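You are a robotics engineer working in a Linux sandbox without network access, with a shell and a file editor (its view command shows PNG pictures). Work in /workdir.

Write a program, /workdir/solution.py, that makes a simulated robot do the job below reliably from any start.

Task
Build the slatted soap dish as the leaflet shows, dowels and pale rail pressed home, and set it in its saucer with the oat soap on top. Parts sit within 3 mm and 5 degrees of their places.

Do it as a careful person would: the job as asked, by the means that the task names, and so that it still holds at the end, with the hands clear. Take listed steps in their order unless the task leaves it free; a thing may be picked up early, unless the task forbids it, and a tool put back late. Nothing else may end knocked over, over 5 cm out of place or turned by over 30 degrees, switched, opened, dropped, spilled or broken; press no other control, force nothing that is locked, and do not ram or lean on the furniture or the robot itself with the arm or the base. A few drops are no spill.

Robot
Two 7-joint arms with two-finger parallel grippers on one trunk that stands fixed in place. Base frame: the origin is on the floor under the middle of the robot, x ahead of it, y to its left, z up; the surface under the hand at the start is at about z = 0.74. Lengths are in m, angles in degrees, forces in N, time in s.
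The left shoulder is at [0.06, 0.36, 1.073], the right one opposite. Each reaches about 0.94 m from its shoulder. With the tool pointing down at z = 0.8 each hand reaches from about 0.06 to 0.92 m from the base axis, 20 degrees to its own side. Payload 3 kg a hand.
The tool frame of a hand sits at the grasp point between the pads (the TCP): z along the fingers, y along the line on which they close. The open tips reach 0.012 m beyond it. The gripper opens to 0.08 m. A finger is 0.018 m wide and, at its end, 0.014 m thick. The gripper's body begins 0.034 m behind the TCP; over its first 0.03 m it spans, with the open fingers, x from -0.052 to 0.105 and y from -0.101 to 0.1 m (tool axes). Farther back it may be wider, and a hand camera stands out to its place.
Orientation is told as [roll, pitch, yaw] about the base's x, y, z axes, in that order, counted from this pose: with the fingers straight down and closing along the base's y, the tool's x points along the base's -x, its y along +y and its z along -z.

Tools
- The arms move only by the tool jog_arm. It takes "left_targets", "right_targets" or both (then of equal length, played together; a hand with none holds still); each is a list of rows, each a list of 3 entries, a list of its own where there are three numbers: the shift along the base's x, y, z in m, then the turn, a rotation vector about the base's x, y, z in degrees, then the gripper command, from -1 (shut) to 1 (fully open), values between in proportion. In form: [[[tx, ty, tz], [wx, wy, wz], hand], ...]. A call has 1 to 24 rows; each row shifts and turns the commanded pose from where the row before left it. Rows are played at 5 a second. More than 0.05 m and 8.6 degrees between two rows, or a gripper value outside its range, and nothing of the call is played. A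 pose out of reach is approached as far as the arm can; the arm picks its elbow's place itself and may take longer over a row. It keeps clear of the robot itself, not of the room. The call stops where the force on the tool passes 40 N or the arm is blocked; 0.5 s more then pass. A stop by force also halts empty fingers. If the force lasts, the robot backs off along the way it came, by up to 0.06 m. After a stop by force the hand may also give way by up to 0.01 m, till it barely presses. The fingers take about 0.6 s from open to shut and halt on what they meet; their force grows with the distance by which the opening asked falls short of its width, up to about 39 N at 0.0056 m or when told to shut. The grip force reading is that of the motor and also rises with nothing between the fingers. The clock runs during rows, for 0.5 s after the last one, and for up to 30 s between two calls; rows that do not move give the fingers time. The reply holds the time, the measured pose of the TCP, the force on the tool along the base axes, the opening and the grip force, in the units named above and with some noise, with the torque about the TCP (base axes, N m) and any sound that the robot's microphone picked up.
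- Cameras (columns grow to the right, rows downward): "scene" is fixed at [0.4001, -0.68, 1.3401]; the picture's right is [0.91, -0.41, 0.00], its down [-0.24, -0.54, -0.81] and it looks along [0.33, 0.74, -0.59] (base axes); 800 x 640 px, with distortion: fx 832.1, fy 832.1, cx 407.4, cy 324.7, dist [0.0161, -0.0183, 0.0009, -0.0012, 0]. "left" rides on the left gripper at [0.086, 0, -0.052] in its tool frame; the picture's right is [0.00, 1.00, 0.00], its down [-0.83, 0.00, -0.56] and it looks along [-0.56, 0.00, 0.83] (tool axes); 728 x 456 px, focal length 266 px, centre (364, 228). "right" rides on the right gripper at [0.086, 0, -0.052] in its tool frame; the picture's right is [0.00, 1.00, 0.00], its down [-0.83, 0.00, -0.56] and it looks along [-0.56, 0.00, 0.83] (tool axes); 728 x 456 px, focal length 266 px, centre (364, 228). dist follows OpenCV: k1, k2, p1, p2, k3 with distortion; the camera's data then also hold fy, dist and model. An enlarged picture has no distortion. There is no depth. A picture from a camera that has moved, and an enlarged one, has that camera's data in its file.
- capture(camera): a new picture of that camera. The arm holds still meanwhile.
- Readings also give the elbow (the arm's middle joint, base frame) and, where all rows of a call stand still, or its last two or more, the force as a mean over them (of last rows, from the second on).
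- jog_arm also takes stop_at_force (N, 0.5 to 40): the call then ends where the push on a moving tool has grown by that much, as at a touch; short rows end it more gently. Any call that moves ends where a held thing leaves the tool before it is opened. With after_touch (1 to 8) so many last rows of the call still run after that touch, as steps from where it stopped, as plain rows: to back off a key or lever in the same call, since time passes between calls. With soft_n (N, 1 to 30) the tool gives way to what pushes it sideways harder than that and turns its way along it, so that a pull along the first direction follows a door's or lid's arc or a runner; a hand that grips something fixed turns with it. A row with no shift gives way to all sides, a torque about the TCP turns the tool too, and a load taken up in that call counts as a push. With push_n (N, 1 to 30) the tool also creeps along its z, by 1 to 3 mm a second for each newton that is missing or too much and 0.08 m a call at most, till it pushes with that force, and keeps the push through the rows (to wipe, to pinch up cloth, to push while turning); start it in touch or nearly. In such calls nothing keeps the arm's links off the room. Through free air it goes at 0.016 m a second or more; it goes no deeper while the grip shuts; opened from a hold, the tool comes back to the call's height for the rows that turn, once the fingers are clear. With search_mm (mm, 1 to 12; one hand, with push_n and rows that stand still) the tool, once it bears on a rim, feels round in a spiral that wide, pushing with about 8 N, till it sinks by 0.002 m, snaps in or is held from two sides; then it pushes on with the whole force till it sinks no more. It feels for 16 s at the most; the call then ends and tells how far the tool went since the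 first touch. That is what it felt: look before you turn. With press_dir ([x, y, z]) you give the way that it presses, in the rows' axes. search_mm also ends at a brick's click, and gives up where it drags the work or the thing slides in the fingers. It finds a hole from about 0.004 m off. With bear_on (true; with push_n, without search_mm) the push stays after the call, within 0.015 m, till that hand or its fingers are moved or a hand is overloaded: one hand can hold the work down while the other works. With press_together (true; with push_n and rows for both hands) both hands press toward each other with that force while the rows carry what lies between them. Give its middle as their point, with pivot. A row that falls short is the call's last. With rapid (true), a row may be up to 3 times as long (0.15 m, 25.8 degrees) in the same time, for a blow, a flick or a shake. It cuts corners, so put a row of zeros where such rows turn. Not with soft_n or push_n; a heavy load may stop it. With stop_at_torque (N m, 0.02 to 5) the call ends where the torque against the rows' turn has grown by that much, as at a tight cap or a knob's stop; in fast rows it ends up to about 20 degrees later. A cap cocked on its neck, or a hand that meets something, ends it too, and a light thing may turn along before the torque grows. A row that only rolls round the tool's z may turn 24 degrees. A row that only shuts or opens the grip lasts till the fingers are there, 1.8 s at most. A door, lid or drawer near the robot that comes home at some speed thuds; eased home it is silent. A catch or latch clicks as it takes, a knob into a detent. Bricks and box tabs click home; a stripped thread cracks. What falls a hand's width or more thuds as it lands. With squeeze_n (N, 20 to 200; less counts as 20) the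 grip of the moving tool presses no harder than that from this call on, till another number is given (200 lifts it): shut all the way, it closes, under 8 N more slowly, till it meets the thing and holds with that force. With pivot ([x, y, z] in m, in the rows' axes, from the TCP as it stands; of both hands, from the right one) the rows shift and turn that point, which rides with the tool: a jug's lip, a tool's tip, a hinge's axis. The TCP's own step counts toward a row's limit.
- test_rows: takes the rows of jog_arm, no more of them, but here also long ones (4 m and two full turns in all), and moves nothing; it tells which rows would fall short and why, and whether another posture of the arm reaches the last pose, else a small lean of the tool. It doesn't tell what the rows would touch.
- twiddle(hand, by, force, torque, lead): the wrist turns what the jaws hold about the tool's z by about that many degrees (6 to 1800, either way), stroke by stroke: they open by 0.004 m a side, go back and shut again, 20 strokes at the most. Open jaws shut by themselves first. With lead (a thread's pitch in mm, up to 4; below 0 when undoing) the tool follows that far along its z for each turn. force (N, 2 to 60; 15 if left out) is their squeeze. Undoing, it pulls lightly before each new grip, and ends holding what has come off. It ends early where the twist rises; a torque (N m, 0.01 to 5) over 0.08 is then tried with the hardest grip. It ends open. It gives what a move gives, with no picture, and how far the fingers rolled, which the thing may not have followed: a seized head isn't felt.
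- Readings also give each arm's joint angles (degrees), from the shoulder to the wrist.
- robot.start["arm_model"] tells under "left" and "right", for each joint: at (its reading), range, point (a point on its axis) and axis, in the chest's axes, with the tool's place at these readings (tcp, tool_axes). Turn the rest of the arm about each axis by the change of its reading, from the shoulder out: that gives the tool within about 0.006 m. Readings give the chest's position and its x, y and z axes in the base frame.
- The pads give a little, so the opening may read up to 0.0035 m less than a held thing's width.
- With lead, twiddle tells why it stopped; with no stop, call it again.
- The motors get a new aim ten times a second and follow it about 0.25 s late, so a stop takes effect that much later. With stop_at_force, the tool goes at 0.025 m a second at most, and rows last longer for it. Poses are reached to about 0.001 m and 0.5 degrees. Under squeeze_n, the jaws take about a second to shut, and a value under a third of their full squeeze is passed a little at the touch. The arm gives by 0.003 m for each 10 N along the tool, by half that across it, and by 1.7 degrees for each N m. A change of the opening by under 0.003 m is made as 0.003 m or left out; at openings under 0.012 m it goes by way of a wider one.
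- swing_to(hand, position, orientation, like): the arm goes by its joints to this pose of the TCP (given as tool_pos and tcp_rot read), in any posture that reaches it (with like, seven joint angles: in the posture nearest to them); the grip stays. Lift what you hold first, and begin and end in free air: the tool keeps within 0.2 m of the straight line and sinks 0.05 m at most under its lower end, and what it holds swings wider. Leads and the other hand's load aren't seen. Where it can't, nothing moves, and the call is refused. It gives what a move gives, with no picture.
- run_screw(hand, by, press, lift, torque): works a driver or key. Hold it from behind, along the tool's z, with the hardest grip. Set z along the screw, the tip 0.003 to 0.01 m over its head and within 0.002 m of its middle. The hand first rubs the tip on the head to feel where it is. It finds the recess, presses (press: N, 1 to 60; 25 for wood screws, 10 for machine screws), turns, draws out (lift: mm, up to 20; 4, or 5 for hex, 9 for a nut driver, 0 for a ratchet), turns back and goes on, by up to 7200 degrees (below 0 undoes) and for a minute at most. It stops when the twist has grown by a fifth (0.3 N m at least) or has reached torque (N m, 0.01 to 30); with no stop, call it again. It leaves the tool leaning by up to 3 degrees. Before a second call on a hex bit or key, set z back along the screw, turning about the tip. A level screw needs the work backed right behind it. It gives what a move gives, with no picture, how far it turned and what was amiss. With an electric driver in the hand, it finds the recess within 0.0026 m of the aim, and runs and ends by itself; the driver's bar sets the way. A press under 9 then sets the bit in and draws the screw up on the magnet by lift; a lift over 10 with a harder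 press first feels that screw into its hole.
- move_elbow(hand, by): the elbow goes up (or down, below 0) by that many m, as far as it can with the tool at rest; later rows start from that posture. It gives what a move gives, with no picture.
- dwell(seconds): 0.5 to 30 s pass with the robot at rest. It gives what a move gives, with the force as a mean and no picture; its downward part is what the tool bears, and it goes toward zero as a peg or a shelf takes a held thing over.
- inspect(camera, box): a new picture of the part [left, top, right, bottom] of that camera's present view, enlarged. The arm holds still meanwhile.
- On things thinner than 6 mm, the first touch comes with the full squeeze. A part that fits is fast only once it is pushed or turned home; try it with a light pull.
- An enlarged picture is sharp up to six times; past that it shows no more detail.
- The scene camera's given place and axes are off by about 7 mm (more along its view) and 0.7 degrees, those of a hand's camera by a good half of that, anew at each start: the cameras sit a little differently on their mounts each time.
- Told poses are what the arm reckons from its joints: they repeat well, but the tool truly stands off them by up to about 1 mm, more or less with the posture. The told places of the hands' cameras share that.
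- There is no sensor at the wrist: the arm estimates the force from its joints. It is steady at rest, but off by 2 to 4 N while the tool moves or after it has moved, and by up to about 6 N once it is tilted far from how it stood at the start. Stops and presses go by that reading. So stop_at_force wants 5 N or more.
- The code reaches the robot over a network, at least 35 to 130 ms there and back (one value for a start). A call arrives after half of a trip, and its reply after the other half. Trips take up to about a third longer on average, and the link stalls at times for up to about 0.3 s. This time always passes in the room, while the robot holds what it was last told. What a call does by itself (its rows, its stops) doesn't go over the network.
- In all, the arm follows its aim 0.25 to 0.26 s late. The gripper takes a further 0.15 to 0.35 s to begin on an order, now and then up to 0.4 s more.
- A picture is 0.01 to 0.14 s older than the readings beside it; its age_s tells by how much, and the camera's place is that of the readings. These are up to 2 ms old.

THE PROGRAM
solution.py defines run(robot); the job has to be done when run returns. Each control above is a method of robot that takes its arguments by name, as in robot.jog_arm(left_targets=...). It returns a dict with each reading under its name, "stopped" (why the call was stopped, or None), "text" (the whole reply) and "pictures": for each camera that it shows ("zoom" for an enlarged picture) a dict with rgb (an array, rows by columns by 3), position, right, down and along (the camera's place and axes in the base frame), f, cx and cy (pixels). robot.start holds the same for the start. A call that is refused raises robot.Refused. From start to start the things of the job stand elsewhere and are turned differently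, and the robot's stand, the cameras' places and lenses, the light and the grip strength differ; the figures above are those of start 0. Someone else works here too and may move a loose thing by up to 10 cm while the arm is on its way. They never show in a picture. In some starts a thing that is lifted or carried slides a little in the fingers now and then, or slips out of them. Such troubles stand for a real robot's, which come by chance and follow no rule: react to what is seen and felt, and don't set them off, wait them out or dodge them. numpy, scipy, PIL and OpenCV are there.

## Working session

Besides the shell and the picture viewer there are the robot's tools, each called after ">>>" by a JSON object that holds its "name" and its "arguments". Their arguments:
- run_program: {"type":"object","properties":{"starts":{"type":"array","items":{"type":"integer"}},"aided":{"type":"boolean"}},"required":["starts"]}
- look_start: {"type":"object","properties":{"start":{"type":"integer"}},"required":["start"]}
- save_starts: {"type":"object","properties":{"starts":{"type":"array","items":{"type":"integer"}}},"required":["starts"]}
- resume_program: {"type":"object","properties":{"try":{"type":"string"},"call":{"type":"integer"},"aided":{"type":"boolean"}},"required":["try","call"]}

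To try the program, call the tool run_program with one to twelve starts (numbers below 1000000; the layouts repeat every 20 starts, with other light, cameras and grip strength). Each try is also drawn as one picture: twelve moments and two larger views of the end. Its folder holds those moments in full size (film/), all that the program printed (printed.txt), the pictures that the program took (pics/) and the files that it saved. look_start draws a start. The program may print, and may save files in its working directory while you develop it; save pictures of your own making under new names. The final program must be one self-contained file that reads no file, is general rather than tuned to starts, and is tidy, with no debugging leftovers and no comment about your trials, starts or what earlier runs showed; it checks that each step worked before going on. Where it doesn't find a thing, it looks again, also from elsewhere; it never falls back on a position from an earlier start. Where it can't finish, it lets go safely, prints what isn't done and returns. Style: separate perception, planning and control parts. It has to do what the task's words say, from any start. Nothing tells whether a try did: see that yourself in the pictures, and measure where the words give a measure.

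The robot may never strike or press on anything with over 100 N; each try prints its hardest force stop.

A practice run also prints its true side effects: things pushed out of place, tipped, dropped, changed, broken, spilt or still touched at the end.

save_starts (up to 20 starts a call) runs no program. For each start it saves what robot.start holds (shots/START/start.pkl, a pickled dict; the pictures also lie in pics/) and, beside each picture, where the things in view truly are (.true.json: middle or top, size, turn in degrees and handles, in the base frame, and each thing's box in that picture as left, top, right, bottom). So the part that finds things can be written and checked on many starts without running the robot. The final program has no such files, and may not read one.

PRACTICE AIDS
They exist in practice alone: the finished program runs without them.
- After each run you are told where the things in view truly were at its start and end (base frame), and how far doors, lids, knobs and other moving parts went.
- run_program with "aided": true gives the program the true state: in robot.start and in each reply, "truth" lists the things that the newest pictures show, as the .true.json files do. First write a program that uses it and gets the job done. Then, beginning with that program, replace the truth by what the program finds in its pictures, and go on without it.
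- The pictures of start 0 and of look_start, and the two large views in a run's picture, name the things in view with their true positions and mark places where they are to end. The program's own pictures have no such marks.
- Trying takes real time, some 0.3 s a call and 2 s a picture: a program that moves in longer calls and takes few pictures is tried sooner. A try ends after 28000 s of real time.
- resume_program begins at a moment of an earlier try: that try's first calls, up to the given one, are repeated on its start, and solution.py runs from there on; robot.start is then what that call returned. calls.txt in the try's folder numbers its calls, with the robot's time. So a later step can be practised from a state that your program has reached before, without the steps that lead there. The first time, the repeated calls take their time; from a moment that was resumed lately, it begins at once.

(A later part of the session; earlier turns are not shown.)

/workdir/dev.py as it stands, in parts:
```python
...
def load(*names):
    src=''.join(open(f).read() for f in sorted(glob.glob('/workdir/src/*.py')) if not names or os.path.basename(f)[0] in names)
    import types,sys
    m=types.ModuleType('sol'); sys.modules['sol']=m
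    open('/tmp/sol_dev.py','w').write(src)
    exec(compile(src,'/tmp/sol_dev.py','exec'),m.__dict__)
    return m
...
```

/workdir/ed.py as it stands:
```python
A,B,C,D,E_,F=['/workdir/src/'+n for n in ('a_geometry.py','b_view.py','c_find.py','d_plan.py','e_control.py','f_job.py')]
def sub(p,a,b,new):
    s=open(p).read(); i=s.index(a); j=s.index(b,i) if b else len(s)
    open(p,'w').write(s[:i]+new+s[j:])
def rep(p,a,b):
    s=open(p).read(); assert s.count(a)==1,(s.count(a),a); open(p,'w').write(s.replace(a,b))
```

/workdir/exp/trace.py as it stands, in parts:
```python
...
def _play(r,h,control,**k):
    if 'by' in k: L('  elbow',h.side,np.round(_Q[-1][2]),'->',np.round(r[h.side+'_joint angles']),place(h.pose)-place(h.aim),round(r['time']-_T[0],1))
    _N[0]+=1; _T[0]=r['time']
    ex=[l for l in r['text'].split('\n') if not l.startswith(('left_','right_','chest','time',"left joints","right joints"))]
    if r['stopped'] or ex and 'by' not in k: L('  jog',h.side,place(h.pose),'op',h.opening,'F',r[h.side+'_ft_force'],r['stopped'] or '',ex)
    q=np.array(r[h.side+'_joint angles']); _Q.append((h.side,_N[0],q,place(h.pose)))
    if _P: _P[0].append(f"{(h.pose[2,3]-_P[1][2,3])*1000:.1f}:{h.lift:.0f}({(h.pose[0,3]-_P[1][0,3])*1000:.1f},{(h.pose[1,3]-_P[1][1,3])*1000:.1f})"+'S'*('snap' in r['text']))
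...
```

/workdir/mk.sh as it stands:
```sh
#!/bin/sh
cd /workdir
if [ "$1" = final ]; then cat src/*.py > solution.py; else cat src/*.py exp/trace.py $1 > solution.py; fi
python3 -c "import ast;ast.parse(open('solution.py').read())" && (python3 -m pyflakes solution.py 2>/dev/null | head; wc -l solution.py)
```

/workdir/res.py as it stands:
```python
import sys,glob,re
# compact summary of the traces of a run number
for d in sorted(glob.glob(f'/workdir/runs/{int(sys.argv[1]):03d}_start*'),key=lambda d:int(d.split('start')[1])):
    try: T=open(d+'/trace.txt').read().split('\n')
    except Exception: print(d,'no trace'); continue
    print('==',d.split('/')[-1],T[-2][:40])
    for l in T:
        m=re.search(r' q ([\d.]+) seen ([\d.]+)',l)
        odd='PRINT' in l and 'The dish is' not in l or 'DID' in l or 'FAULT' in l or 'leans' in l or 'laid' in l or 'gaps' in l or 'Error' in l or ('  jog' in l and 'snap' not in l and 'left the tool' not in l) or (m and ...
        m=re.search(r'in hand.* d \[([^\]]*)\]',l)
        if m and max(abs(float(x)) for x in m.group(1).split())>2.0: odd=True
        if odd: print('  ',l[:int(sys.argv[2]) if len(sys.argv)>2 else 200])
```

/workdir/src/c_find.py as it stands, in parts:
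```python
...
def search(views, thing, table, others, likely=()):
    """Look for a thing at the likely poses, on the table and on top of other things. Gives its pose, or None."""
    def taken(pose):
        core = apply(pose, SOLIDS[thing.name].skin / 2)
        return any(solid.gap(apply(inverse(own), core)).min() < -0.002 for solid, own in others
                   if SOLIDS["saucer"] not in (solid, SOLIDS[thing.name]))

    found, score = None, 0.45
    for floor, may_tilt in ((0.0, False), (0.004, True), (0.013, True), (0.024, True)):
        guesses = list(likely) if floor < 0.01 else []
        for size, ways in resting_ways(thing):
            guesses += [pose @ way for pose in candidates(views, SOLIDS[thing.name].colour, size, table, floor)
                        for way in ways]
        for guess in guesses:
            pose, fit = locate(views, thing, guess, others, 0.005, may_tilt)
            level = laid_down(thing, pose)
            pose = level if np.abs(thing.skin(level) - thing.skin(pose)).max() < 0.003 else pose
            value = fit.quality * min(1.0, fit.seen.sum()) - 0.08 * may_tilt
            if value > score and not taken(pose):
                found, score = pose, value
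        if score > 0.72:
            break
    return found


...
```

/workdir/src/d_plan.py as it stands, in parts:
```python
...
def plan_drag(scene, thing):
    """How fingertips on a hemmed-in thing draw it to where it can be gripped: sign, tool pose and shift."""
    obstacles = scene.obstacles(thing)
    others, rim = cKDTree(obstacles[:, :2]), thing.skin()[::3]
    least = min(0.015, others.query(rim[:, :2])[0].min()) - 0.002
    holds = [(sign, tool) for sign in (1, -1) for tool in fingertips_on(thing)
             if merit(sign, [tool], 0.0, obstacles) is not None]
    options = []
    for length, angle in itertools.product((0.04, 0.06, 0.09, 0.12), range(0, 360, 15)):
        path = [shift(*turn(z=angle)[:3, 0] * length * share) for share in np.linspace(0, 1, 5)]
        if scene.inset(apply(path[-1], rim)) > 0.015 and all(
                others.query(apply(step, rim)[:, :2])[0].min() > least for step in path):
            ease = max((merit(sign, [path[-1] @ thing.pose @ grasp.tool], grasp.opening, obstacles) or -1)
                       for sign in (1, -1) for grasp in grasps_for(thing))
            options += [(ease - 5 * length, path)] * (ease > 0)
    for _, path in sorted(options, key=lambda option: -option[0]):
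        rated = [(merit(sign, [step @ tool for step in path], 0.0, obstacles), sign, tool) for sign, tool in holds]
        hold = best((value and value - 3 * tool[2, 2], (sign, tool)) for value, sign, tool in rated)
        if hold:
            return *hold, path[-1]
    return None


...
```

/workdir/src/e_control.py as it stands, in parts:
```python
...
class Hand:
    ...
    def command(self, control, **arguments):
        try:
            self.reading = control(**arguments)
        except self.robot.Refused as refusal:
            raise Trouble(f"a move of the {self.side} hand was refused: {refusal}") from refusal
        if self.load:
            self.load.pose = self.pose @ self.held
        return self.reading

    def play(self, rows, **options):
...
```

```bash
cd /workdir && python3 - <<'E'
from ed import *
rep(D,'''            options += [(ease - 5 * length, path)] * (ease > 0)
''','''            if ease > 0:
                options.append((ease - 5 * length, path))
''')
E
python3 res.py 25 190 | grep -v "leans\|gaps\|hand_over" | cut -c1-200; grep -n -B8 "force on the tool passed\|stopped in" runs/025_start0/trace.txt | cut -c1-300 | head -30
```

```text
== 025_start0 [444 749s] cpu 107.220690792
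   [167 257s]   jog left [0.6925 0.0916 0.8068] op 0.0098 F [0.3, 0.6, 0.4] stopped in row 1 (left hand): the force on the tool passed its limit at 40 N (the readings are from after the stop); 
   [168 258s]   jog left [0.6921 0.0914 0.8654] op 0.009 F [-0.3, 0.1, -1.1]  ['stops so far: 1, the hardest at 40 N']
   [169 260s]   jog left [0.5039 0.0262 0.8651] op 0.009 F [0.7, 1.2, 2.1]  ['stops so far: 1, the hardest at 40 N']
   [170 262s]   jog left [0.5042 0.0268 0.8476] op 0.009 F [0.0, 0.5, 2.7]  ['stops so far: 1, the hardest at 40 N']
   [171 262s]   in hand dowel v 27 [ 0.9  0.8 40.1] d [ 0.1  1.3 16.3 -0.2 -0.3  0. ] q 1.0 seen 0.77
   [172 265s]   jog left [0.5039 0.0258 0.862 ] op 0.009 F [0.3, 0.2, -1.9]  ['stops so far: 1, the hardest at 40 N']
   [174 267s]   jog left [0.5036 0.0261 0.8385] op 0.009 F [-0.4, -0.2, 2.8]  ['stops so far: 1, the hardest at 40 N']
   [176 269s]   jog left [0.4888 0.0127 0.8359] op 0.009 F [1.1, 0.8, 0.8]  ['stops so far: 1, the hardest at 40 N']
   [177 270s]   jog left [0.4888 0.0126 0.8345] op 0.009 F [0.6, 0.1, -0.5]  ['stops so far: 1, the hardest at 40 N']
   [178 271s]   jog left [0.4886 0.0128 0.8324] op 0.009 F [-0.3, -0.4, 3.4]  ['stops so far: 1, the hardest at 40 N']
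   [179 272s]   jog left [0.4889 0.0125 0.8319] op 0.009 F [-0.5, 0.6, 4.1]  ['stops so far: 1, the hardest at 40 N']
   [180 273s]   jog left [0.4888 0.0125 0.8309] op 0.009 F [-0.4, 0.5, 7.4]  ['stops so far: 1, the hardest at 40 N']
   [181 274s]   jog left [0.4889 0.0125 0.83  ] op 0.009 F [-0.7, 0.6, 10.5]  ['stops so far: 1, the hardest at 40 N']
   [182 275s]   jog left [0.4893 0.012  0.8299] op 0.009 F [-0.8, 0.3, 11.6]  ['stops so far: 1, the hardest at 40 N']
   [183 276s]   jog left [0.4891 0.012  0.8295] op 0.009 F [0.7, -0.3, 13.3]  ['stops so far: 1, the hardest at 40 N']
   [184 277s]   jog left [0.4889 0.0122 0.8295] op 0.009 F [0.6, -1.5, 2.5]  ['stops so far: 1, the hardest at 40 N']
   [185 278s]   jog left [0.4883 0.0113 0.8296] op 0.0238 F [0.8, -0.8, 1.4]  ['stops so far: 1, the hardest at 40 N']
   [186 280s]   jog left [0.4889 0.0111 0.8743] op 0.0238 F [0.6, -0.5, -1.6]  ['stops so far: 1, the hardest at 40 N']
   [187 281s]   jog left [0.4881 0.0144 0.8575] op 0.0238 F [0.7, -1.0, 1.7]  ['stops so far: 1, the hardest at 40 N']
   [189 282s]   jog left [0.4882 0.0127 0.8531] op 0.0238 F [1.0, -1.5, 2.8]  ['stops so far: 1, the hardest at 40 N']
   [190 285s]   jog left [0.4881 0.0126 0.808 ] op 0.0238 F [-0.5, 0.1, 2.5]  ['stops so far: 1, the hardest at 40 N']
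   [191 286s]   jog left [0.4881 0.0126 0.808 ] op 0.0098 F [-0.4, 0.1, 2.5]  ['stops so far: 1, the hardest at 40 N']
   [192 287s]   jog left [0.4882 0.0124 0.8079] op 0.0098 F [-1.3, 0.7, 6.6]  ['stops so far: 1, the hardest at 40 N']
   [193 288s]   jog left [0.4885 0.0123 0.8079] op 0.0098 F [-2.4, 1.6, 11.2]  ['stops so far: 1, the hardest at 40 N']
   [194 289s]   jog left [0.4885 0.0123 0.8077] op 0.0098 F [-1.7, 1.5, 14.7]  ['stops so far: 1, the hardest at 40 N']
   [195 290s]   jog left [0.4884 0.012  0.8073] op 0.0098 F [-2.1, 2.7, 16.2]  ['stops so far: 1, the hardest at 40 N']
   [196 291s]   jog left [0.4886 0.012  0.8068] op 0.0098 F [-1.4, 2.3, 19.1]  ['stops so far: 1, the hardest at 40 N']
   [197 292s]   jog left [0.4885 0.0119 0.8043] op 0.0098 F [-1.0, 2.3, 19.1]  ['stops so far: 1, the hardest at 40 N']
   [199 294s]   jog left [0.4886 0.0121 0.8027] op 0.0098 F [-3.0, 1.8, 25.3]  ['stops so far: 1, the hardest at 40 N']
   [200 296s]   jog left [0.4886 0.012  0.8027] op 0.0098 F [-2.8, 1.6, 24.8]  ['stops so far: 1, the hardest at 40 N']
   [201 297s]   jog left [0.4885 0.0121 0.8027] op 0.0098 F [-1.1, 0.1, 3.4]  ['stops so far: 1, the hardest at 40 N']
   [202 298s]   jog left [0.4885 0.0121 0.8027] op 0.0238 F [-1.3, 0.2, 3.2]  ['stops so far: 1, the hardest at 40 N']
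   [203 300s]   jog left [0.4873 0.0126 0.8479] op 0.0238 F [-0.6, -0.6, 0.1]  ['stops so far: 1, the hardest at 40 N']
   [203 300s]   DID press_dowel [1, (0.0, 0.0)]
   [204 301s]   jog left [0.4878 0.0125 0.8498] op 0.0238 F [0.5, -1.2, -0.4]  ['stops so far: 1, the hardest at 40 N']
   [205 304s]   jog left [0.6834 0.1314 0.8563] op 0.0238 F [-0.9, -1.5, 1.0]  ['stops so far: 1, the hardest at 40 N']
   [207 305s]   jog left [0.6829 0.1303 0.8528] op 0.0238 F [-0.5, -0.5, 2.6]  ['stops so far: 1, the hardest at 40 N']
   [208 308s]   jog left [0.6832 0.1305 0.8076] op 0.0238 F [-0.3, 1.4, 3.3]  ['stops so far: 1, the hardest at 40 N']
   [209 309s]   jog left [0.6834 0.1305 0.8081] op 0.0101 F [-0.2, 0.3, 2.5]  ['stops so far: 1, the hardest at 40 N']
   [210 310s]   jog left [0.6826 0.1304 0.8646] op 0.0101 F [-0.7, 0.3, -1.0]  ['stops so far: 1, the hardest at 40 N']
   [211 312s]   jog left [0.4897 0.04   0.8648] op 0.0101 F [1.9, 0.8, -0.7]  ['stops so far: 1, the hardest at 40 N']
   [212 314s]   jog left [0.4899 0.0402 0.8481] op 0.0101 F [0.2, 0.5, 2.1]  ['stops so far: 1, the hardest at 40 N']
   [214 316s]   jog left [0.4903 0.0407 0.8229] op 0.0101 F [0.1, -0.2, 0.8]  ['stops so far: 1, the hardest at 40 N']
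   [216 318s]   jog left [0.4752 0.0267 0.8205] op 0.0101 F [1.5, 1.2, 0.8]  ['stops so far: 1, the hardest at 40 N']
   [217 319s]   jog left [0.4756 0.0268 0.8189] op 0.0101 F [0.7, 1.4, 0.9]  ['stops so far: 1, the hardest at 40 N']
   [218 320s]   jog left [0.4756 0.0265 0.8173] op 0.0101 F [1.5, 2.2, 1.4]  ['stops so far: 1, the hardest at 40 N']
   [219 321s]   jog left [0.4756 0.0266 0.8161] op 0.0101 F [1.0, 1.3, 3.1]  ['stops so far: 1, the hardest at 40 N']
   [220 322s]   jog left [0.4756 0.0264 0.8148] op 0.0101 F [0.2, 1.4, 7.3]  ['stops so far: 1, the hardest at 40 N']
   [221 323s]   jog left [0.4755 0.0264 0.8144] op 0.0101 F [1.5, 0.3, 8.1]  ['stops so far: 1, the hardest at 40 N']
   [222 324s]   jog left [0.4757 0.0265 0.8137] op 0.0101 F [0.6, 2.1, 11.9]  ['stops so far: 1, the hardest at 40 N']
   [223 325s]   jog left [0.4758 0.0261 0.8127] op 0.0098 F [0.1, 2.6, 16.1]  ['stops so far: 1, the hardest at 40 N']
   [224 326s]   jog left [0.4758 0.0264 0.8118] op 0.0098 F [0.5, 0.0, 16.8]  ['stops so far: 1, the hardest at 40 N']
   [225 328s]   jog left [0.4761 0.0266 0.8103] op 0.0098 F [0.5, -0.6, 16.3]  ['stops so far: 1, the hardest at 40 N']
   [227 330s]   jog left [0.4759 0.0266 0.8088] op 0.0098 F [0.7, -0.5, 23.0]  ['stops so far: 1, the hardest at 40 N']
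   [228 330s]   jog left [0.4758 0.0265 0.8088] op 0.0098 F [2.6, 0.8, 25.2]  ['stops so far: 1, the hardest at 40 N']
   [229 332s]   jog left [0.4758 0.0268 0.8088] op 0.0098 F [0.9, 0.2, 2.1]  ['stops so far: 1, the hardest at 40 N']
   [230 333s]   jog left [0.4762 0.0263 0.8089] op 0.0238 F [-0.1, -1.0, 0.2]  ['stops so far: 1, the hardest at 40 N']
   [231 335s]   jog left [0.4758 0.0269 0.8544] op 0.0238 F [2.0, 0.0, -1.8]  ['stops so far: 1, the hardest at 40 N']
   [232 336s]   jog right [ 0.3796 -0.4993  1.0795] op 0.07 F [0.4, 0.6, 0.5]  ['stops so far: 1, the hardest at 40 N']
   [233 342s]   jog left [0.379  0.5    1.0791] op 0.0238 F [0.6, -1.0, 0.6]  ['stops so far: 1, the hardest at 40 N']
   [234 342s]   jog left [0.3791 0.4995 1.0795] op 0.0238 F [0.3, -0.5, 1.0]  ['stops so far: 1, the hardest at 40 N']
   [236 349s]   jog right [ 0.5075 -0.0094  0.8976] op 0.07 F [0.1, -0.1, 2.1]  ['stops so far: 1, the hardest at 40 N']
   [237 350s]   jog right [ 0.5074 -0.0099  0.8979] op 0.07 F [0.1, -0.1, 2.3]  ['stops so far: 1, the hardest at 40 N']
   [239 356s]   jog right [ 0.3801 -0.4997  1.0792] op 0.07 F [1.1, 1.3, 0.9]  ['stops so far: 1, the hardest at 40 N']
   [240 357s]   jog right [ 0.3801 -0.4993  1.0791] op 0.07 F [0.9, 1.2, 1.1]  ['stops so far: 1, the hardest at 40 N']
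   [242 363s]   jog left [0.4887 0.0122 0.8585] op 0.0238 F [1.5, -0.2, 1.7]  ['stops so far: 1, the hardest at 40 N']
   [244 364s]   jog left [0.49   0.0126 0.8523] op 0.0238 F [-0.2, -0.3, 1.7]  ['stops so far: 1, the hardest at 40 N']
   [245 366s]   jog left [0.4899 0.0127 0.8077] op 0.0238 F [0.6, -0.2, 1.8]  ['stops so far: 1, the hardest at 40 N']
   [246 368s]   jog left [0.4899 0.0127 0.8077] op 0.0098 F [0.6, -0.2, 1.8]  ['stops so far: 1, the hardest at 40 N']
   [247 369s]   jog left [0.49   0.0125 0.8077] op 0.0098 F [-0.3, 0.6, 6.1]  ['stops so far: 1, the hardest at 40 N']
   [248 370s]   jog left [0.4901 0.0124 0.8077] op 0.0098 F [0.3, 0.9, 9.9]  ['stops so far: 1, the hardest at 40 N']
   [249 371s]   jog left [0.4901 0.0123 0.8077] op 0.0098 F [-0.9, 2.0, 14.4]  ['stops so far: 1, the hardest at 40 N']
   [250 372s]   jog left [0.4902 0.0117 0.8076] op 0.0098 F [-2.3, 3.3, 19.1]  ['stops so far: 1, the hardest at 40 N']
   [251 374s]   jog left [0.4893 0.0126 0.8073] op 0.0098 F [-2.2, 1.5, 18.4]  ['stops so far: 1, the hardest at 40 N']
   [252 375s]   jog left [0.4892 0.0119 0.8074] op 0.0098 F [1.1, 0.2, 1.7]  ['stops so far: 1, the hardest at 40 N']
   [253 376s]   jog left [0.4887 0.0123 0.8074] op 0.0238 F [0.3, 0.7, 1.7]  ['stops so far: 1, the hardest at 40 N']
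   [254 378s]   jog left [0.4885 0.0138 0.8522] op 0.0238 F [0.3, -0.7, 0.2]  ['stops so far: 1, the hardest at 40 N']
   [254 378s]   DID press_dowel [np.int64(1), array([0.0017, 0.0001])]
   [255 380s]   jog right [ 0.3799 -0.4994  1.0793] op 0.0238 F [0.3, 1.2, 1.9]  ['stops so far: 1, the hardest at 40 N']
   [256 384s]   jog left [0.3802 0.4988 1.0797] op 0.0238 F [-0.3, -1.0, -1.0]  ['stops so far: 1, the hardest at 40 N']
   [257 389s]   jog right [ 0.5165 -0.067   0.8761] op 0.0238 F [0.6, 0.1, 0.4]  ['stops so far: 1, the hardest at 40 N']
   [258 390s]   jog right [ 0.5282 -0.0311  0.8585] op 0.0238 F [0.9, -0.1, 1.0]  ['stops so far: 1, the hardest at 40 N']
   [260 392s]   jog right [ 0.5262 -0.0328  0.8533] op 0.0238 F [1.4, 1.5, 2.3]  ['stops so far: 1, the hardest at 40 N']
   [261 394s]   jog right [ 0.5266 -0.0328  0.808 ] op 0.0238 F [0.9, 0.3, 1.6]  ['stops so far: 1, the hardest at 40 N']
   [262 396s]   jog right [ 0.5266 -0.0328  0.8081] op 0.0101 F [0.9, 0.5, 1.6]  ['stops so far: 1, the hardest at 40 N']
   [263 397s]   jog right [ 0.5267 -0.0327  0.808 ] op 0.0101 F [-0.2, -0.2, 5.6]  ['stops so far: 1, the hardest at 40 N']
   [264 398s]   jog right [ 0.527  -0.0324  0.808 ] op 0.0101 F [-1.2, -1.2, 10.2]  ['stops so far: 1, the hardest at 40 N']
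   [265 399s]   jog right [ 0.527  -0.0324  0.808 ] op 0.0101 F [-0.1, -1.3, 13.6]  ['stops so far: 1, the hardest at 40 N']
   [266 400s]   jog right [ 0.5271 -0.0323  0.808 ] op 0.0101 F [-1.2, -2.0, 17.9]  ['stops so far: 1, the hardest at 40 N']
   [267 401s]   jog right [ 0.5274 -0.032   0.8082] op 0.0101 F [-1.1, -1.1, 19.6]  ['stops so far: 1, the hardest at 40 N']
   [268 402s]   jog right [ 0.5277 -0.0323  0.8081] op 0.0101 F [-0.8, -0.8, 19.7]  ['stops so far: 1, the hardest at 40 N']
   [269 404s]   jog right [ 0.5276 -0.0322  0.8081] op 0.0101 F [0.5, 1.1, 2.0]  ['stops so far: 1, the hardest at 40 N']
   [270 405s]   jog right [ 0.5276 -0.0322  0.8081] op 0.0241 F [0.7, 1.0, 1.7]  ['stops so far: 1, the hardest at 40 N']
   [271 406s]   jog right [ 0.5278 -0.0327  0.8529] op 0.0241 F [0.7, 0.7, -1.3]  ['stops so far: 1, the hardest at 40 N']
   [271 406s]   DID press_dowel [np.int64(4), array([-0.0009,  0.0001])]
   [272 408s]   jog right [ 0.5278 -0.0327  0.8529] op 0.0697 F [0.7, 0.7, -1.5]  ['stops so far: 1, the hardest at 40 N']
   [273 413s]   jog right [ 0.5072 -0.0101  0.8979] op 0.0697 F [1.4, 0.4, 0.0]  ['stops so far: 1, the hardest at 40 N']
   [275 414s]   jog right [ 0.5072 -0.0101  0.8978] op 0.0386 F [1.3, 0.4, -0.1]  ['stops so far: 1, the hardest at 40 N']
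   [276 416s]   jog right [ 0.5718 -0.2343  0.85  ] op 0.0386 F [0.4, 1.1, 0.8]  ['stops so far: 1, the hardest at 40 N']
   [277 419s]   jog right [ 0.5717 -0.2341  0.8051] op 0.0386 F [1.4, 0.2, 2.8]  ['stops so far: 1, the hardest at 40 N']
   [279 420s]   jog right [ 0.5711 -0.2339  0.8008] op 0.0386 F [1.6, 0.0, 2.9]  ['stops so far: 1, the hardest at 40 N']
   [280 423s]   jog right [ 0.5712 -0.2343  0.7562] op 0.0386 F [1.4, 1.9, 1.6]  ['stops so far: 1, the hardest at 40 N']
   [281 424s]   jog right [ 0.5711 -0.2343  0.7563] op 0.0244 F [1.2, 1.8, 1.5]  ['stops so far: 1, the hardest at 40 N']
   [282 426s]   jog right [ 0.5712 -0.234   0.8794] op 0.0244 F [0.3, 1.2, -0.8]  ['stops so far: 1, the hardest at 40 N']
   [283 431s]   jog right [ 0.4768 -0.0356  0.8795] op 0.0244 F [0.3, -0.2, 1.0]  ['stops so far: 1, the hardest at 40 N']
   [284 432s]   jog right [ 0.4767 -0.0355  0.8681] op 0.0244 F [0.3, 0.4, 1.6]  ['stops so far: 1, the hardest at 40 N']
   [286 435s]   jog right [ 0.478  -0.0369  0.8434] op 0.0244 F [1.1, -0.2, 1.8]  ['stops so far: 1, the hardest at 40 N']
   [288 438s]   jog right [ 0.5084 -0.0111  0.8426] op 0.0244 F [1.0, -0.1, -0.2]  ['stops so far: 1, the hardest at 40 N']
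   [289 438s]   jog right [ 0.5084 -0.011   0.84  ] op 0.0244 F [1.0, 0.4, 0.9]  ['stops so far: 1, the hardest at 40 N']
   [290 440s]   jog right [ 0.5085 -0.0111  0.8387] op 0.0244 F [0.9, 0.6, 1.1]  ['stops so far: 1, the hardest at 40 N']
   [291 440s]   jog right [ 0.5084 -0.011   0.8361] op 0.0244 F [1.2, 1.0, 1.6]  ['stops so far: 1, the hardest at 40 N']
   [292 442s]   jog right [ 0.5085 -0.0111  0.835 ] op 0.0244 F [1.3, 1.0, 1.8]  ['stops so far: 1, the hardest at 40 N']
   [293 442s]   jog right [ 0.5083 -0.011   0.8324] op 0.0244 F [0.9, 0.9, 2.0]  ['stops so far: 1, the hardest at 40 N']
   [294 444s]   jog right [ 0.5085 -0.0111  0.8306] op 0.0244 F [0.7, 1.5, 3.1]  ['stops so far: 1, the hardest at 40 N']
   [295 444s]   jog right [ 0.5086 -0.0108  0.8305] op 0.0244 F [0.2, 1.4, 6.1]  ['stops so far: 1, the hardest at 40 N']
   [296 446s]   jog right [ 0.5087 -0.0108  0.8305] op 0.0244 F [-0.5, 1.9, 9.9]  ['stops so far: 1, the hardest at 40 N']
   [297 447s]   jog right [ 0.5088 -0.0107  0.8304] op 0.0244 F [-1.7, 0.9, 14.0]  ['stops so far: 1, the hardest at 40 N']
   [298 448s]   jog right [ 0.509  -0.0106  0.8303] op 0.0244 F [-3.2, -0.3, 18.4]  ['stops so far: 1, the hardest at 40 N']
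   [300 450s]   jog right [ 0.5085 -0.0107  0.8292] op 0.0244 F [-3.9, 0.4, 23.7]  ['stops so far: 1, the hardest at 40 N']
   [301 451s]   jog right [ 0.5085 -0.0106  0.8292] op 0.0244 F [-4.5, -0.4, 26.5]  ['stops so far: 1, the hardest at 40 N']
   [302 452s]   jog right [ 0.5087 -0.0105  0.8292] op 0.0244 F [-0.1, 1.3, 4.8]  ['stops so far: 1, the hardest at 40 N']
   [303 453s]   jog right [ 0.5085 -0.0107  0.8287] op 0.0386 F [0.4, 1.3, 2.3]  ['stops so far: 1, the hardest at 40 N']
   [304 455s]   jog right [ 0.5089 -0.0111  0.8735] op 0.0386 F [1.1, 0.9, 0.3]  ['stops so far: 1, the hardest at 40 N']
   [305 456s]   jog right [ 0.5089 -0.0111  0.8735] op 0.0694 F [1.2, 1.2, 0.2]  ['stops so far: 1, the hardest at 40 N']
   [306 460s]   jog right [ 0.5086 -0.0105  0.8977] op 0.0694 F [0.4, 0.4, 0.9]  ['stops so far: 1, the hardest at 40 N']
   [308 462s]   jog left [0.3797 0.4993 1.0794] op 0.0389 F [0.5, -0.4, 0.2]  ['stops so far: 1, the hardest at 40 N']
< truncated lines 128-167 >
...the hardest at 40 N']
   [360 590s]   jog right [ 0.6733 -0.0769  0.7921] op 0.0146 F [-0.4, 0.0, -0.3]  ['stops so far: 1, the hardest at 40 N']
   [361 591s]   jog right [ 0.6731 -0.0779  0.7793] op 0.0146 F [0.1, 0.3, 1.6]  ['stops so far: 1, the hardest at 40 N']
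   [362 592s]   jog right [ 0.6736 -0.0775  0.779 ] op 0.0146 F [0.2, 0.5, 1.1]  ['stops so far: 1, the hardest at 40 N']
   [363 593s]   jog right [ 0.6739 -0.0765  0.779 ] op 0.0146 F [0.2, 0.0, 1.3]  ['stops so far: 1, the hardest at 40 N']
   [364 594s]   jog right [ 0.6734 -0.0775  0.7786] op 0.0146 F [0.7, 0.9, 1.2]  ['stops so far: 1, the hardest at 40 N']
   [365 595s]   jog right [ 0.6735 -0.0773  0.7769] op 0.0146 F [1.0, 0.6, 1.4]  ['stops so far: 1, the hardest at 40 N']
   [366 596s]   jog right [ 0.6736 -0.0776  0.7763] op 0.0146 F [0.6, 0.5, 4.0]  ['stops so far: 1, the hardest at 40 N']
   [367 597s]   jog right [ 0.6737 -0.0775  0.7762] op 0.0146 F [-0.6, -0.1, 7.0]  ['stops so far: 1, the hardest at 40 N']
   [368 598s]   jog right [ 0.6738 -0.0775  0.7763] op 0.0146 F [0.5, 0.6, 4.9]  ['stops so far: 1, the hardest at 40 N']
   [369 600s]   jog right [ 0.6737 -0.0775  0.7762] op 0.0286 F [0.7, 0.6, 2.4]  ['stops so far: 1, the hardest at 40 N']
   [370 601s]   jog right [ 0.674 -0.077  0.82 ] op 0.0286 F [1.6, 0.5, -0.1]  ['stops so far: 1, the hardest at 40 N']
   [371 603s]   jog right [ 0.6748 -0.0771  0.8204] op 0.0697 F [1.9, 0.6, 1.0]  ['stops so far: 1, the hardest at 40 N']
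   [372 604s]   jog right [ 0.6745 -0.0773  0.8507] op 0.0697 F [1.0, 1.3, 0.8]  ['stops so far: 1, the hardest at 40 N']
   [373 605s]   jog right [ 0.7105 -0.0714  0.8506] op 0.0697 F [-0.9, 0.2, 1.4]  ['stops so far: 1, the hardest at 40 N']
   [374 607s]   jog right [ 0.7108 -0.0717  0.8472] op 0.0697 F [-0.1, 0.6, 1.5]  ['stops so far: 1, the hardest at 40 N']
   [375 607s]   laid [0.0007 0.3079] [ 0.1737 43.923 ]
   [376 608s]   jog right [ 0.7108 -0.0716  0.8473] op 0.0616 F [0.0, 0.7, 1.5]  ['stops so far: 1, the hardest at 40 N']
   [377 609s]   jog right [ 0.7108 -0.0715  0.8494] op 0.0616 F [0.1, 0.2, 0.4]  ['stops so far: 1, the hardest at 40 N']
   [378 612s]   jog right [ 0.7065 -0.2534  0.8501] op 0.0616 F [0.8, 1.2, 1.2]  ['stops so far: 1, the hardest at 40 N']
   [379 614s]   jog right [ 0.707  -0.2534  0.8139] op 0.0616 F [0.3, 0.3, 1.8]  ['stops so far: 1, the hardest at 40 N']
   [381 616s]   jog right [ 0.7061 -0.2553  0.8102] op 0.0616 F [0.5, 0.9, 1.2]  ['stops so far: 1, the hardest at 40 N']
   [382 618s]   jog right [ 0.706  -0.255   0.7643] op 0.0616 F [0.5, 0.7, 3.0]  ['stops so far: 1, the hardest at 40 N']
   [383 620s]   jog right [ 0.706  -0.255   0.7645] op 0.0498 F [0.7, 0.5, 3.1]  ['stops so far: 1, the hardest at 40 N']
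   [384 621s]   jog right [ 0.7057 -0.2547  0.8505] op 0.0498 F [1.1, 0.3, -1.8]  ['stops so far: 1, the hardest at 40 N']
   [385 624s]   jog right [ 0.6712 -0.0827  0.8504] op 0.0616 F [0.6, -0.5, 0.3]  ['stops so far: 1, the hardest at 40 N']
   [386 628s]   jog right [ 0.6712 -0.0827  0.8505] op 0.0003 F [0.8, -0.4, 0.3]  ['stops so far: 1, the hardest at 40 N']
   [387 629s]   jog right [ 0.6712 -0.0827  0.8505] op 0.0003 F [0.6, -0.6, 0.3]  ['stops so far: 1, the hardest at 40 N']
   [387 629s] FAULT soap 8 [ 0.6712 -0.0827  0.8505]
   [387 629s] PRINT lay the soap on the dish: the soap slipped out of the right hand
   [388 630s]   jog right [ 0.6708 -0.0831  0.8789] op 0.0003 F [-0.1, -0.7, -0.4]  ['stops so far: 1, the hardest at 40 N']
   [389 634s]   jog right [ 0.3803 -0.4998  1.0802] op 0.0003 F [0.7, 0.2, 0.3]  ['stops so far: 1, the hardest at 40 N']
   [390 638s]   jog left [ 0.4204 -0.0205  1.0599] op 0.0386 F [-0.2, 1.3, 0.1]  ['stops so far: 1, the hardest at 40 N']
   [393 642s]   jog left [0.4002 0.2305 1.0599] op 0.0386 F [0.3, -1.7, -0.3]  ['stops so far: 1, the hardest at 40 N']
   [395 647s]   jog left [0.5497 0.2191 1.0405] op 0.0386 F [0.3, -1.4, 0.7]  ['stops so far: 1, the hardest at 40 N']
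   [397 651s]   jog left [0.6003 0.1007 1.04  ] op 0.0386 F [-0.9, 1.5, 0.6]  ['stops so far: 1, the hardest at 40 N']
   [398 651s]   DID look_again []
   [399 682s]   jog right [ 0.3803 -0.5     1.0803] op 0.0706 F [1.4, -0.7, 0.8]  ['stops so far: 1, the hardest at 40 N']
   [400 688s]   jog left [0.4278 0.4143 1.0725] op 0.0386 F [2.4, -0.8, -0.7]  ['stops so far: 1, the hardest at 40 N']
   [401 691s]   jog left [0.3813 0.4993 1.0809] op 0.0386 F [2.3, -1.8, -0.2]  ['stops so far: 1, the hardest at 40 N']
   [402 695s]   jog right [ 0.7099 -0.0715  0.8493] op 0.0706 F [-0.8, 0.5, 0.9]  ['stops so far: 1, the hardest at 40 N']
   [403 696s]   jog right [ 0.7097 -0.0722  0.846 ] op 0.0706 F [0.0, 1.0, 1.0]  ['stops so far: 1, the hardest at 40 N']
   [404 696s]   laid [0.0013 1.5291] [ 0.1049 31.1079]
   [405 698s]   jog right [ 0.7097 -0.0722  0.8461] op 0.0624 F [-0.1, 0.9, 0.8]  ['stops so far: 1, the hardest at 40 N']
   [406 699s]   jog right [ 0.7104 -0.0725  0.8508] op 0.0624 F [-0.6, 0.7, -0.6]  ['stops so far: 1, the hardest at 40 N']
   [407 701s]   jog right [ 0.6987 -0.201   0.8501] op 0.0624 F [1.1, 2.1, 1.9]  ['stops so far: 1, the hardest at 40 N']
   [408 703s]   jog right [ 0.6992 -0.2016  0.8242] op 0.0624 F [1.1, 1.2, 1.4]  ['stops so far: 1, the hardest at 40 N']
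   [410 704s]   jog right [ 0.6981 -0.2044  0.8198] op 0.0624 F [0.1, 1.8, 1.6]  ['stops so far: 1, the hardest at 40 N']
   [411 707s]   jog right [ 0.7128 -0.1926  0.778 ] op 0.0624 F [0.3, 0.4, 2.7]  ['stops so far: 1, the hardest at 40 N']
   [412 708s]   jog right [ 0.7131 -0.1922  0.7776] op 0.0498 F [1.0, 0.8, 1.6]  ['stops so far: 1, the hardest at 40 N']
   [413 710s]   jog right [ 0.713  -0.1929  0.85  ] op 0.0498 F [1.8, 0.6, -1.4]  ['stops so far: 1, the hardest at 40 N']
   [414 712s]   jog right [ 0.7098 -0.0816  0.8501] op 0.0498 F [-0.5, -1.1, -0.1]  ['stops so far: 1, the hardest at 40 N']
   [415 714s]   jog right [ 0.7094 -0.0817  0.8261] op 0.0498 F [0.5, 1.2, 1.0]  ['stops so far: 1, the hardest at 40 N']
   [417 716s]   jog right [ 0.7103 -0.0821  0.8276] op 0.0498 F [-0.2, 1.7, 0.0]  ['stops so far: 1, the hardest at 40 N']
   [419 719s]   jog right [ 0.7097 -0.0826  0.8026] op 0.0498 F [0.8, 0.8, 0.3]  ['stops so far: 1, the hardest at 40 N']
   [421 720s]   jog right [ 0.7105 -0.0823  0.8009] op 0.0498 F [0.4, 1.0, -0.4]  ['stops so far: 1, the hardest at 40 N']
   [422 721s]   jog right [ 0.7106 -0.0824  0.801 ] op 0.0498 F [0.4, 1.1, -0.6]  ['stops so far: 1, the hardest at 40 N']
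   [423 722s]   jog right [ 0.7106 -0.0824  0.8006] op 0.0498 F [0.2, 1.0, -0.4]  ['stops so far: 1, the hardest at 40 N']
   [424 723s]   jog right [ 0.7099 -0.0826  0.801 ] op 0.0498 F [0.2, 1.0, -0.1]  ['stops so far: 1, the hardest at 40 N']
   [425 725s]   jog right [ 0.7095 -0.083   0.7904] op 0.0498 F [1.4, 0.5, 1.0]  ['stops so far: 1, the hardest at 40 N']
   [426 726s]   jog right [ 0.7103 -0.0821  0.7901] op 0.0498 F [1.0, 0.0, 0.4]  ['stops so far: 1, the hardest at 40 N']
   [427 727s]   jog right [ 0.7102 -0.0831  0.7898] op 0.0498 F [1.4, 0.8, 0.4]  ['stops so far: 1, the hardest at 40 N']
   [428 728s]   jog right [ 0.7109 -0.0821  0.7901] op 0.0498 F [1.1, 0.4, 0.5]  ['stops so far: 1, the hardest at 40 N']
   [429 729s]   jog right [ 0.7103 -0.0833  0.7901] op 0.0498 F [1.6, 0.6, 0.9]  ['stops so far: 1, the hardest at 40 N']
   [430 730s]   jog right [ 0.7099 -0.0823  0.7903] op 0.0498 F [1.4, 0.3, 0.7]  ['stops so far: 1, the hardest at 40 N']
   [431 731s]   jog right [ 0.7104 -0.0821  0.7887] op 0.0498 F [1.2, 0.3, 1.0]  ['stops so far: 1, the hardest at 40 N']
   [432 732s]   jog right [ 0.7104 -0.0821  0.7873] op 0.0498 F [1.3, 0.9, 2.1]  ['stops so far: 1, the hardest at 40 N']
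   [433 733s]   jog right [ 0.7107 -0.0819  0.7872] op 0.0498 F [-0.1, 0.2, 5.6]  ['stops so far: 1, the hardest at 40 N']
   [434 734s]   jog right [ 0.7117 -0.0811  0.7872] op 0.0498 F [0.9, 0.1, 2.4]  ['stops so far: 1, the hardest at 40 N']
   [435 735s]   jog right [ 0.7117 -0.0812  0.7872] op 0.0616 F [0.5, 0.4, 1.8]  ['stops so far: 1, the hardest at 40 N']
   [436 737s]   jog right [ 0.7115 -0.0816  0.8317] op 0.0616 F [0.6, 0.1, -1.3]  ['stops so far: 1, the hardest at 40 N']
   [437 738s]   jog right [ 0.7114 -0.0816  0.8317] op 0.0697 F [0.6, 0.2, -1.1]  ['stops so far: 1, the hardest at 40 N']
   [438 739s]   jog right [ 0.7117 -0.0814  0.8499] op 0.0697 F [0.2, 0.7, 0.1]  ['stops so far: 1, the hardest at 40 N']
   [439 740s]   jog right [ 0.7106 -0.0712  0.85  ] op 0.0697 F [0.8, -0.3, 1.7]  ['stops so far: 1, the hardest at 40 N']
   [440 742s]   jog right [ 0.7103 -0.0713  0.847 ] op 0.0697 F [0.5, 0.3, 1.8]  ['stops so far: 1, the hardest at 40 N']
   [441 742s]   laid [0.0014 1.5104] [0.0012 0.2903]
   [442 743s]   jog left [0.3799 0.4997 1.0805] op 0.0386 F [-0.3, 0.3, -0.3]  ['stops so far: 1, the hardest at 40 N']
   [443 744s]   jog right [ 0.7106 -0.0714  0.8496] op 0.0697 F [0.8, 0.8, 0.6]  ['stops so far: 1, the hardest at 40 N']
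   [444 749s]   jog right [ 0.3797 -0.4998  1.0795] op 0.0697 F [1.5, 2.0, -0.1]  ['stops so far: 1, the hardest at 40 N']
== 025_start3 [368 620s] cpu 78.777155803
   [222 329s]   jog right [ 0.545  -0.1376  0.8797] op 0.0366 F [0.1, -1.9, 0.1]  ['heard: thud']
   [224 332s] FAULT pale rail 1 [ 0.545  -0.1377  0.8797]
   [224 332s] PRINT fit the pale rail: the pale rail slipped out of the right hand
   [236 350s]   DID look_again []
   [303 467s] FAULT flat 15 [ 0.6692 -0.0117  0.8507]
   [303 467s] PRINT lay the dish in the saucer: the dark rail slipped out of the right hand
   [315 490s]   DID look_again []
   [327 540s] PRINT lay the dish in the saucer: the dark rail slipped out of the right hand
   [337 557s]   DID look_again []
   [368 620s]   laid [0.0009 0.1416] [ 0.2667 11.443 ]
   TypeError: can't multiply sequence by non-int of type 'numpy.bool'
== 025_start4 [471 787s] cpu 94.067044957
   [251 366s]   jog right [0.5026 0.0048 0.8795] op 0.0365 F [0.4, 0.1, -0.3]  ['heard: thud']
   [253 369s] FAULT pale rail 6 [0.5026 0.0046 0.8795]
   [253 369s] PRINT fit the pale rail: the pale rail slipped out of the right hand
   [264 386s]   DID look_again []
   [287 426s]   DID move_aside ['dark rail']
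   [287 426s]   DID make_room ['pale rail']
   [287 426s]   DID move_aside ['pale rail']
   [344 518s]   jog right [ 0.5326 -0.0373  0.8674] op 0.0266 F [-1.1, 0.0, -1.6]  ['heard: thud, thud']
   [346 520s] FAULT flat 3 [ 0.5326 -0.0373  0.8675]
   [346 520s] PRINT lay the dish in the saucer: the dark rail slipped out of the right hand
   [358 544s]   DID look_again []
   [372 582s] PRINT lay the dish in the saucer: the dark rail slipped out of the right hand
   [382 598s]   DID look_again []
   [410 652s]   laid [0.0007 0.3072] [0.1754 9.3514]
   [422 672s] FAULT soap 3 [ 0.7111 -0.0336  0.85  ]
   [422 672s] PRINT lay the soap on the dish: the soap slipped out of the right hand
   [435 698s]   DID look_again []
   [441 744s]   laid [0.0004 0.2288] [ 0.1613 13.1613]
   [468 779s]   laid [0.0004 0.2542] [0.0001 0.0378]
== 025_start8 [265 426s] cpu 30.764080473
   [55 123s]   DID move_aside ['dark rail']
   [251 400s]   jog left [ 0.4894 -0.0217  0.8513] op 0.0367 F [0.7, -0.9, -1.2]  ['heard: thud']
   [253 402s] FAULT pale rail 3 [ 0.4894 -0.0217  0.8514]
   [253 402s] PRINT fit the pale rail: the pale rail slipped out of the left hand
   [265 426s]   DID look_again []
   TypeError: can't multiply sequence by non-int of type 'numpy.bool'
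== 025_start9 [450 788s] cpu 135.78248199
   [76 145s] PRINT fit dowel 2: the dowel slipped out of the left hand
   [87 165s]   DID look_again []
   [264 408s] FAULT pale rail 8 [0.3687 0.1323 0.8794]
   [264 408s] PRINT fit the pale rail: the pale rail slipped out of the right hand
   [276 433s]   DID look_again []
   [330 532s] FAULT flat 10 [ 0.5482 -0.0461  0.8505]
   [330 532s] PRINT lay the dish in the saucer: the dark rail slipped out of the right hand
   [341 550s]   DID look_again []
   [356 604s]   locate saucer v 58 [ 0.5671 -0.0499  0.7507] 83.3 d [-0.2 -1.  -0.5] q 0.13 seen 0.49
   [356 604s]   locate saucer v 58 [ 0.5669 -0.05    0.7507] 83.4 d [-0.4 -1.  -0.4] q 0.1 seen 0.49
   [356 604s] PRINT lay the dish in the saucer: the saucer is not where it was
   [367 627s]   DID look_again []
   [392 667s]   laid [0.0009 0.3373] [ 0.2179 32.6939]
   [402 684s]   jog right [ 0.5167 -0.0475  0.8492] op 0.0616 F [0.3, -1.1, -0.8]  ['heard: thud']
   [404 688s] FAULT soap 3 [ 0.5166 -0.0475  0.8493]
   [404 688s] PRINT lay the soap on the dish: the soap slipped out of the right hand
   [414 706s]   DID look_again []
   [419 744s]   laid [0.0009 0.3414] [ 0.1416 18.518 ]
   [447 781s]   laid [0.0008 0.3708] [0.0002 0.1563]
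== 025_start13 [331 614s] cpu 76.775993244
   [235 364s] FAULT pale rail 7 [ 0.4779 -0.2103  0.8793]
   [235 364s] PRINT fit the pale rail: the pale rail slipped out of the right hand
   [246 381s] PRINT fit the pale rail: the pale rail is not to be seen
   [258 411s]   DID look_again []
   [258 411s] PRINT fit the pale rail: there is no way to get at the pale rail
   [269 443s] PRINT fit the pale rail: the pale rail is not to be seen
   [281 474s]   DID look_again []
   [281 474s] PRINT fit the pale rail: there is no way to get at the pale rail
   [292 507s] PRINT fit the pale rail: the pale rail is not to be seen
   [303 535s]   DID look_again []
   [303 535s] PRINT fit the pale rail: there is no way to get at the pale rail
   [315 567s] PRINT fit the pale rail: the pale rail is not to be seen
   [328 597s]   DID look_again []
   [331 614s] PRINT Not done from this step on: fit the pale rail.
39-[137 221s]   take left dowel [0.6437 0.1217 0.8075] yaw -30 op 0.0101 38.7
40-[141 226s]   in hand dowel v 24 [ 0.2  0.2 24.6] d [ 0.2 -0.   0.1  0.1 -0.  -0. ] q 1.0 seen 0.84
41-[141 226s]   locate dark rail v 24 [ 0.5079 -0.008   0.7475] -48.2 d [ 0.6  0.2 -0.5] q 0.96 seen 0.95
42-[143 228s]   in hand dowel v 25 [-0.1  0.2 24.4] d [-0.3 -0.  -0.1  0.1  0.1 -0. ] q 1.0 seen 0.83
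43-[143 228s]   locate dark rail v 25 [ 0.5079 -0.0082  0.7475] -48.2 d [-0.1 -0.2  0. ] q 0.92 seen 0.94
44-[157 243s]   jog left [ 0.5018 -0.0014  0.8088] op 0.0101 F [-1.2, -2.7, 19.2]  ['heard: snap']
45-[159 245s]   press 10.2:1(0.1,0.2) 8.6:4(0.5,-0.0) 7.6:5(0.4,0.2) 6.7:8(0.4,-0.3) 6.2:11(0.5,-0.4) 5.4:14(0.3,-0.3) 5.2:17(0.5,-0.4) 4.7:19(0.6,-0.6) 3.0:20(0.7,-0.3) 0.4:19(0.7,-0.4)S -0.1:22(0.9,-0.3) -0.1:24(0.8,-0.2)
46-[164 252s]   locate dowel v 26 [0.6915 0.0918 0.783 ] -44.9 d [-0.3 -0.1  0.1] q 0.99 seen 0.67
47:[167 257s]   jog left [0.6925 0.0916 0.8068] op 0.0098 F [0.3, 0.6, 0.4] stopped in row 1 (left hand): the force on the tool passed its limit at 40 N (the readings are from after the stop); the commanded pose is now the measured one ['stops so far: 1, the hardest at 40 N', 'stopped in row 1 (left
```

```bash
cd /workdir && sed -i "s/not l.startswith(('left_',/not l.startswith(('stops so far','left_',/" exp/trace.py && for s in 3 4; do sed -n '/FAULT flat/,$p' runs/025_start$s/trace.txt | grep -v "elbow\|search [bs]" | cut -c1-170 | sed -n '3,12p'; echo; done
```

```text
[315 490s]   search dark rail (array([ 0.6221, -0.0104,  0.7668]), 76, array([ 0.  , -0.98, -0.18]))
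[315 490s]   DID look_again []
[322 532s]   locate dark rail v 49 [ 0.621  -0.0107  0.7668] 75.9 d [-1.1 -0.3 -0. ] q 0.96 seen 4.46
[325 537s]   take right dark rail [0.5477 0.0073 0.7721] yaw 76 op 0.0145 38.1
[326 538s]   jog right [0.5481 0.007  0.8491] op 0.0 F [0.2, -0.8, 0.1] stopped in row 5 (right hand): the held thing left the tool; the commanded pose is now the measure
[327 540s] PRINT lay the dish in the saucer: the dark rail slipped out of the right hand
[337 557s]   search dark rail (array([ 0.5932, -0.002 ,  0.7633]), 74, array([ 0.02, -0.99, -0.12]))
[337 557s]   DID look_again []
[342 588s]   locate dark rail v 54 [ 0.5936 -0.0028  0.7633] 74.1 d [ 0.4 -0.8 -0. ] q 0.96 seen 4.46
[345 592s]   take right dark rail [0.5213 0.0179 0.7737] yaw 74 op 0.0145 37.8

[358 544s]   search dark rail (array([ 0.5064, -0.0229,  0.7525]), 13, array([ 0., -1., -0.]))
[358 544s]   DID look_again []
[366 573s]   locate dark rail v 53 [ 0.5064 -0.0234  0.7525] 13.0 d [-0.  -0.5  0. ] q 0.95 seen 4.34
[369 578s]   take right dark rail [0.49   0.048  0.7714] yaw 13 op 0.0144 29.7
[371 581s]   jog right [0.4891 0.0478 0.8491] op 0.0 F [0.4, 0.2, -1.8] stopped in row 5 (right hand): the held thing left the tool; the commanded pose is now the measure
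[372 582s] PRINT lay the dish in the saucer: the dark rail slipped out of the right hand
[382 598s]   search dark rail (array([ 0.5081, -0.0076,  0.7525]), 17, array([-0., -1., -0.]))
[382 598s]   DID look_again []
[387 619s]   locate dark rail v 58 [ 0.5076 -0.0076  0.7525] 16.6 d [-0.4 -0.   0. ] q 0.96 seen 4.34
[390 624s]   take right dark rail [0.4872 0.0627 0.7709] yaw 16 op 0.0148 29.6
```

```bash
cd /workdir && python3 - <<'E'
from ed import *
rep(E_,'''        if self.load:
            self.load.pose = self.pose @ self.held
        return self.reading
''','''        if self.reading["stopped"]:
            self.aim = self.pose
        if self.load:
            self.load.pose = self.pose @ self.held
        return self.reading
''')
rep(C,'''    for floor, may_tilt in ((0.0, False), (0.004, True), (0.013, True), (0.024, True)):
        guesses =''','''    for floor in (0.0,) if thing.name in ("saucer", "block") else (0.0, 0.004, 0.013, 0.024):
        may_tilt = floor > 0
        guesses =''')
E
ls runs/025_start4 | head -20; ./mk.sh; rm -rf src_v3; cp -r src src_v3
```

```text
calls.txt
film
film.png
joints.pkl
pics
printed.txt
solution.py
trace.txt
views.pkl
1786 solution.py
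```

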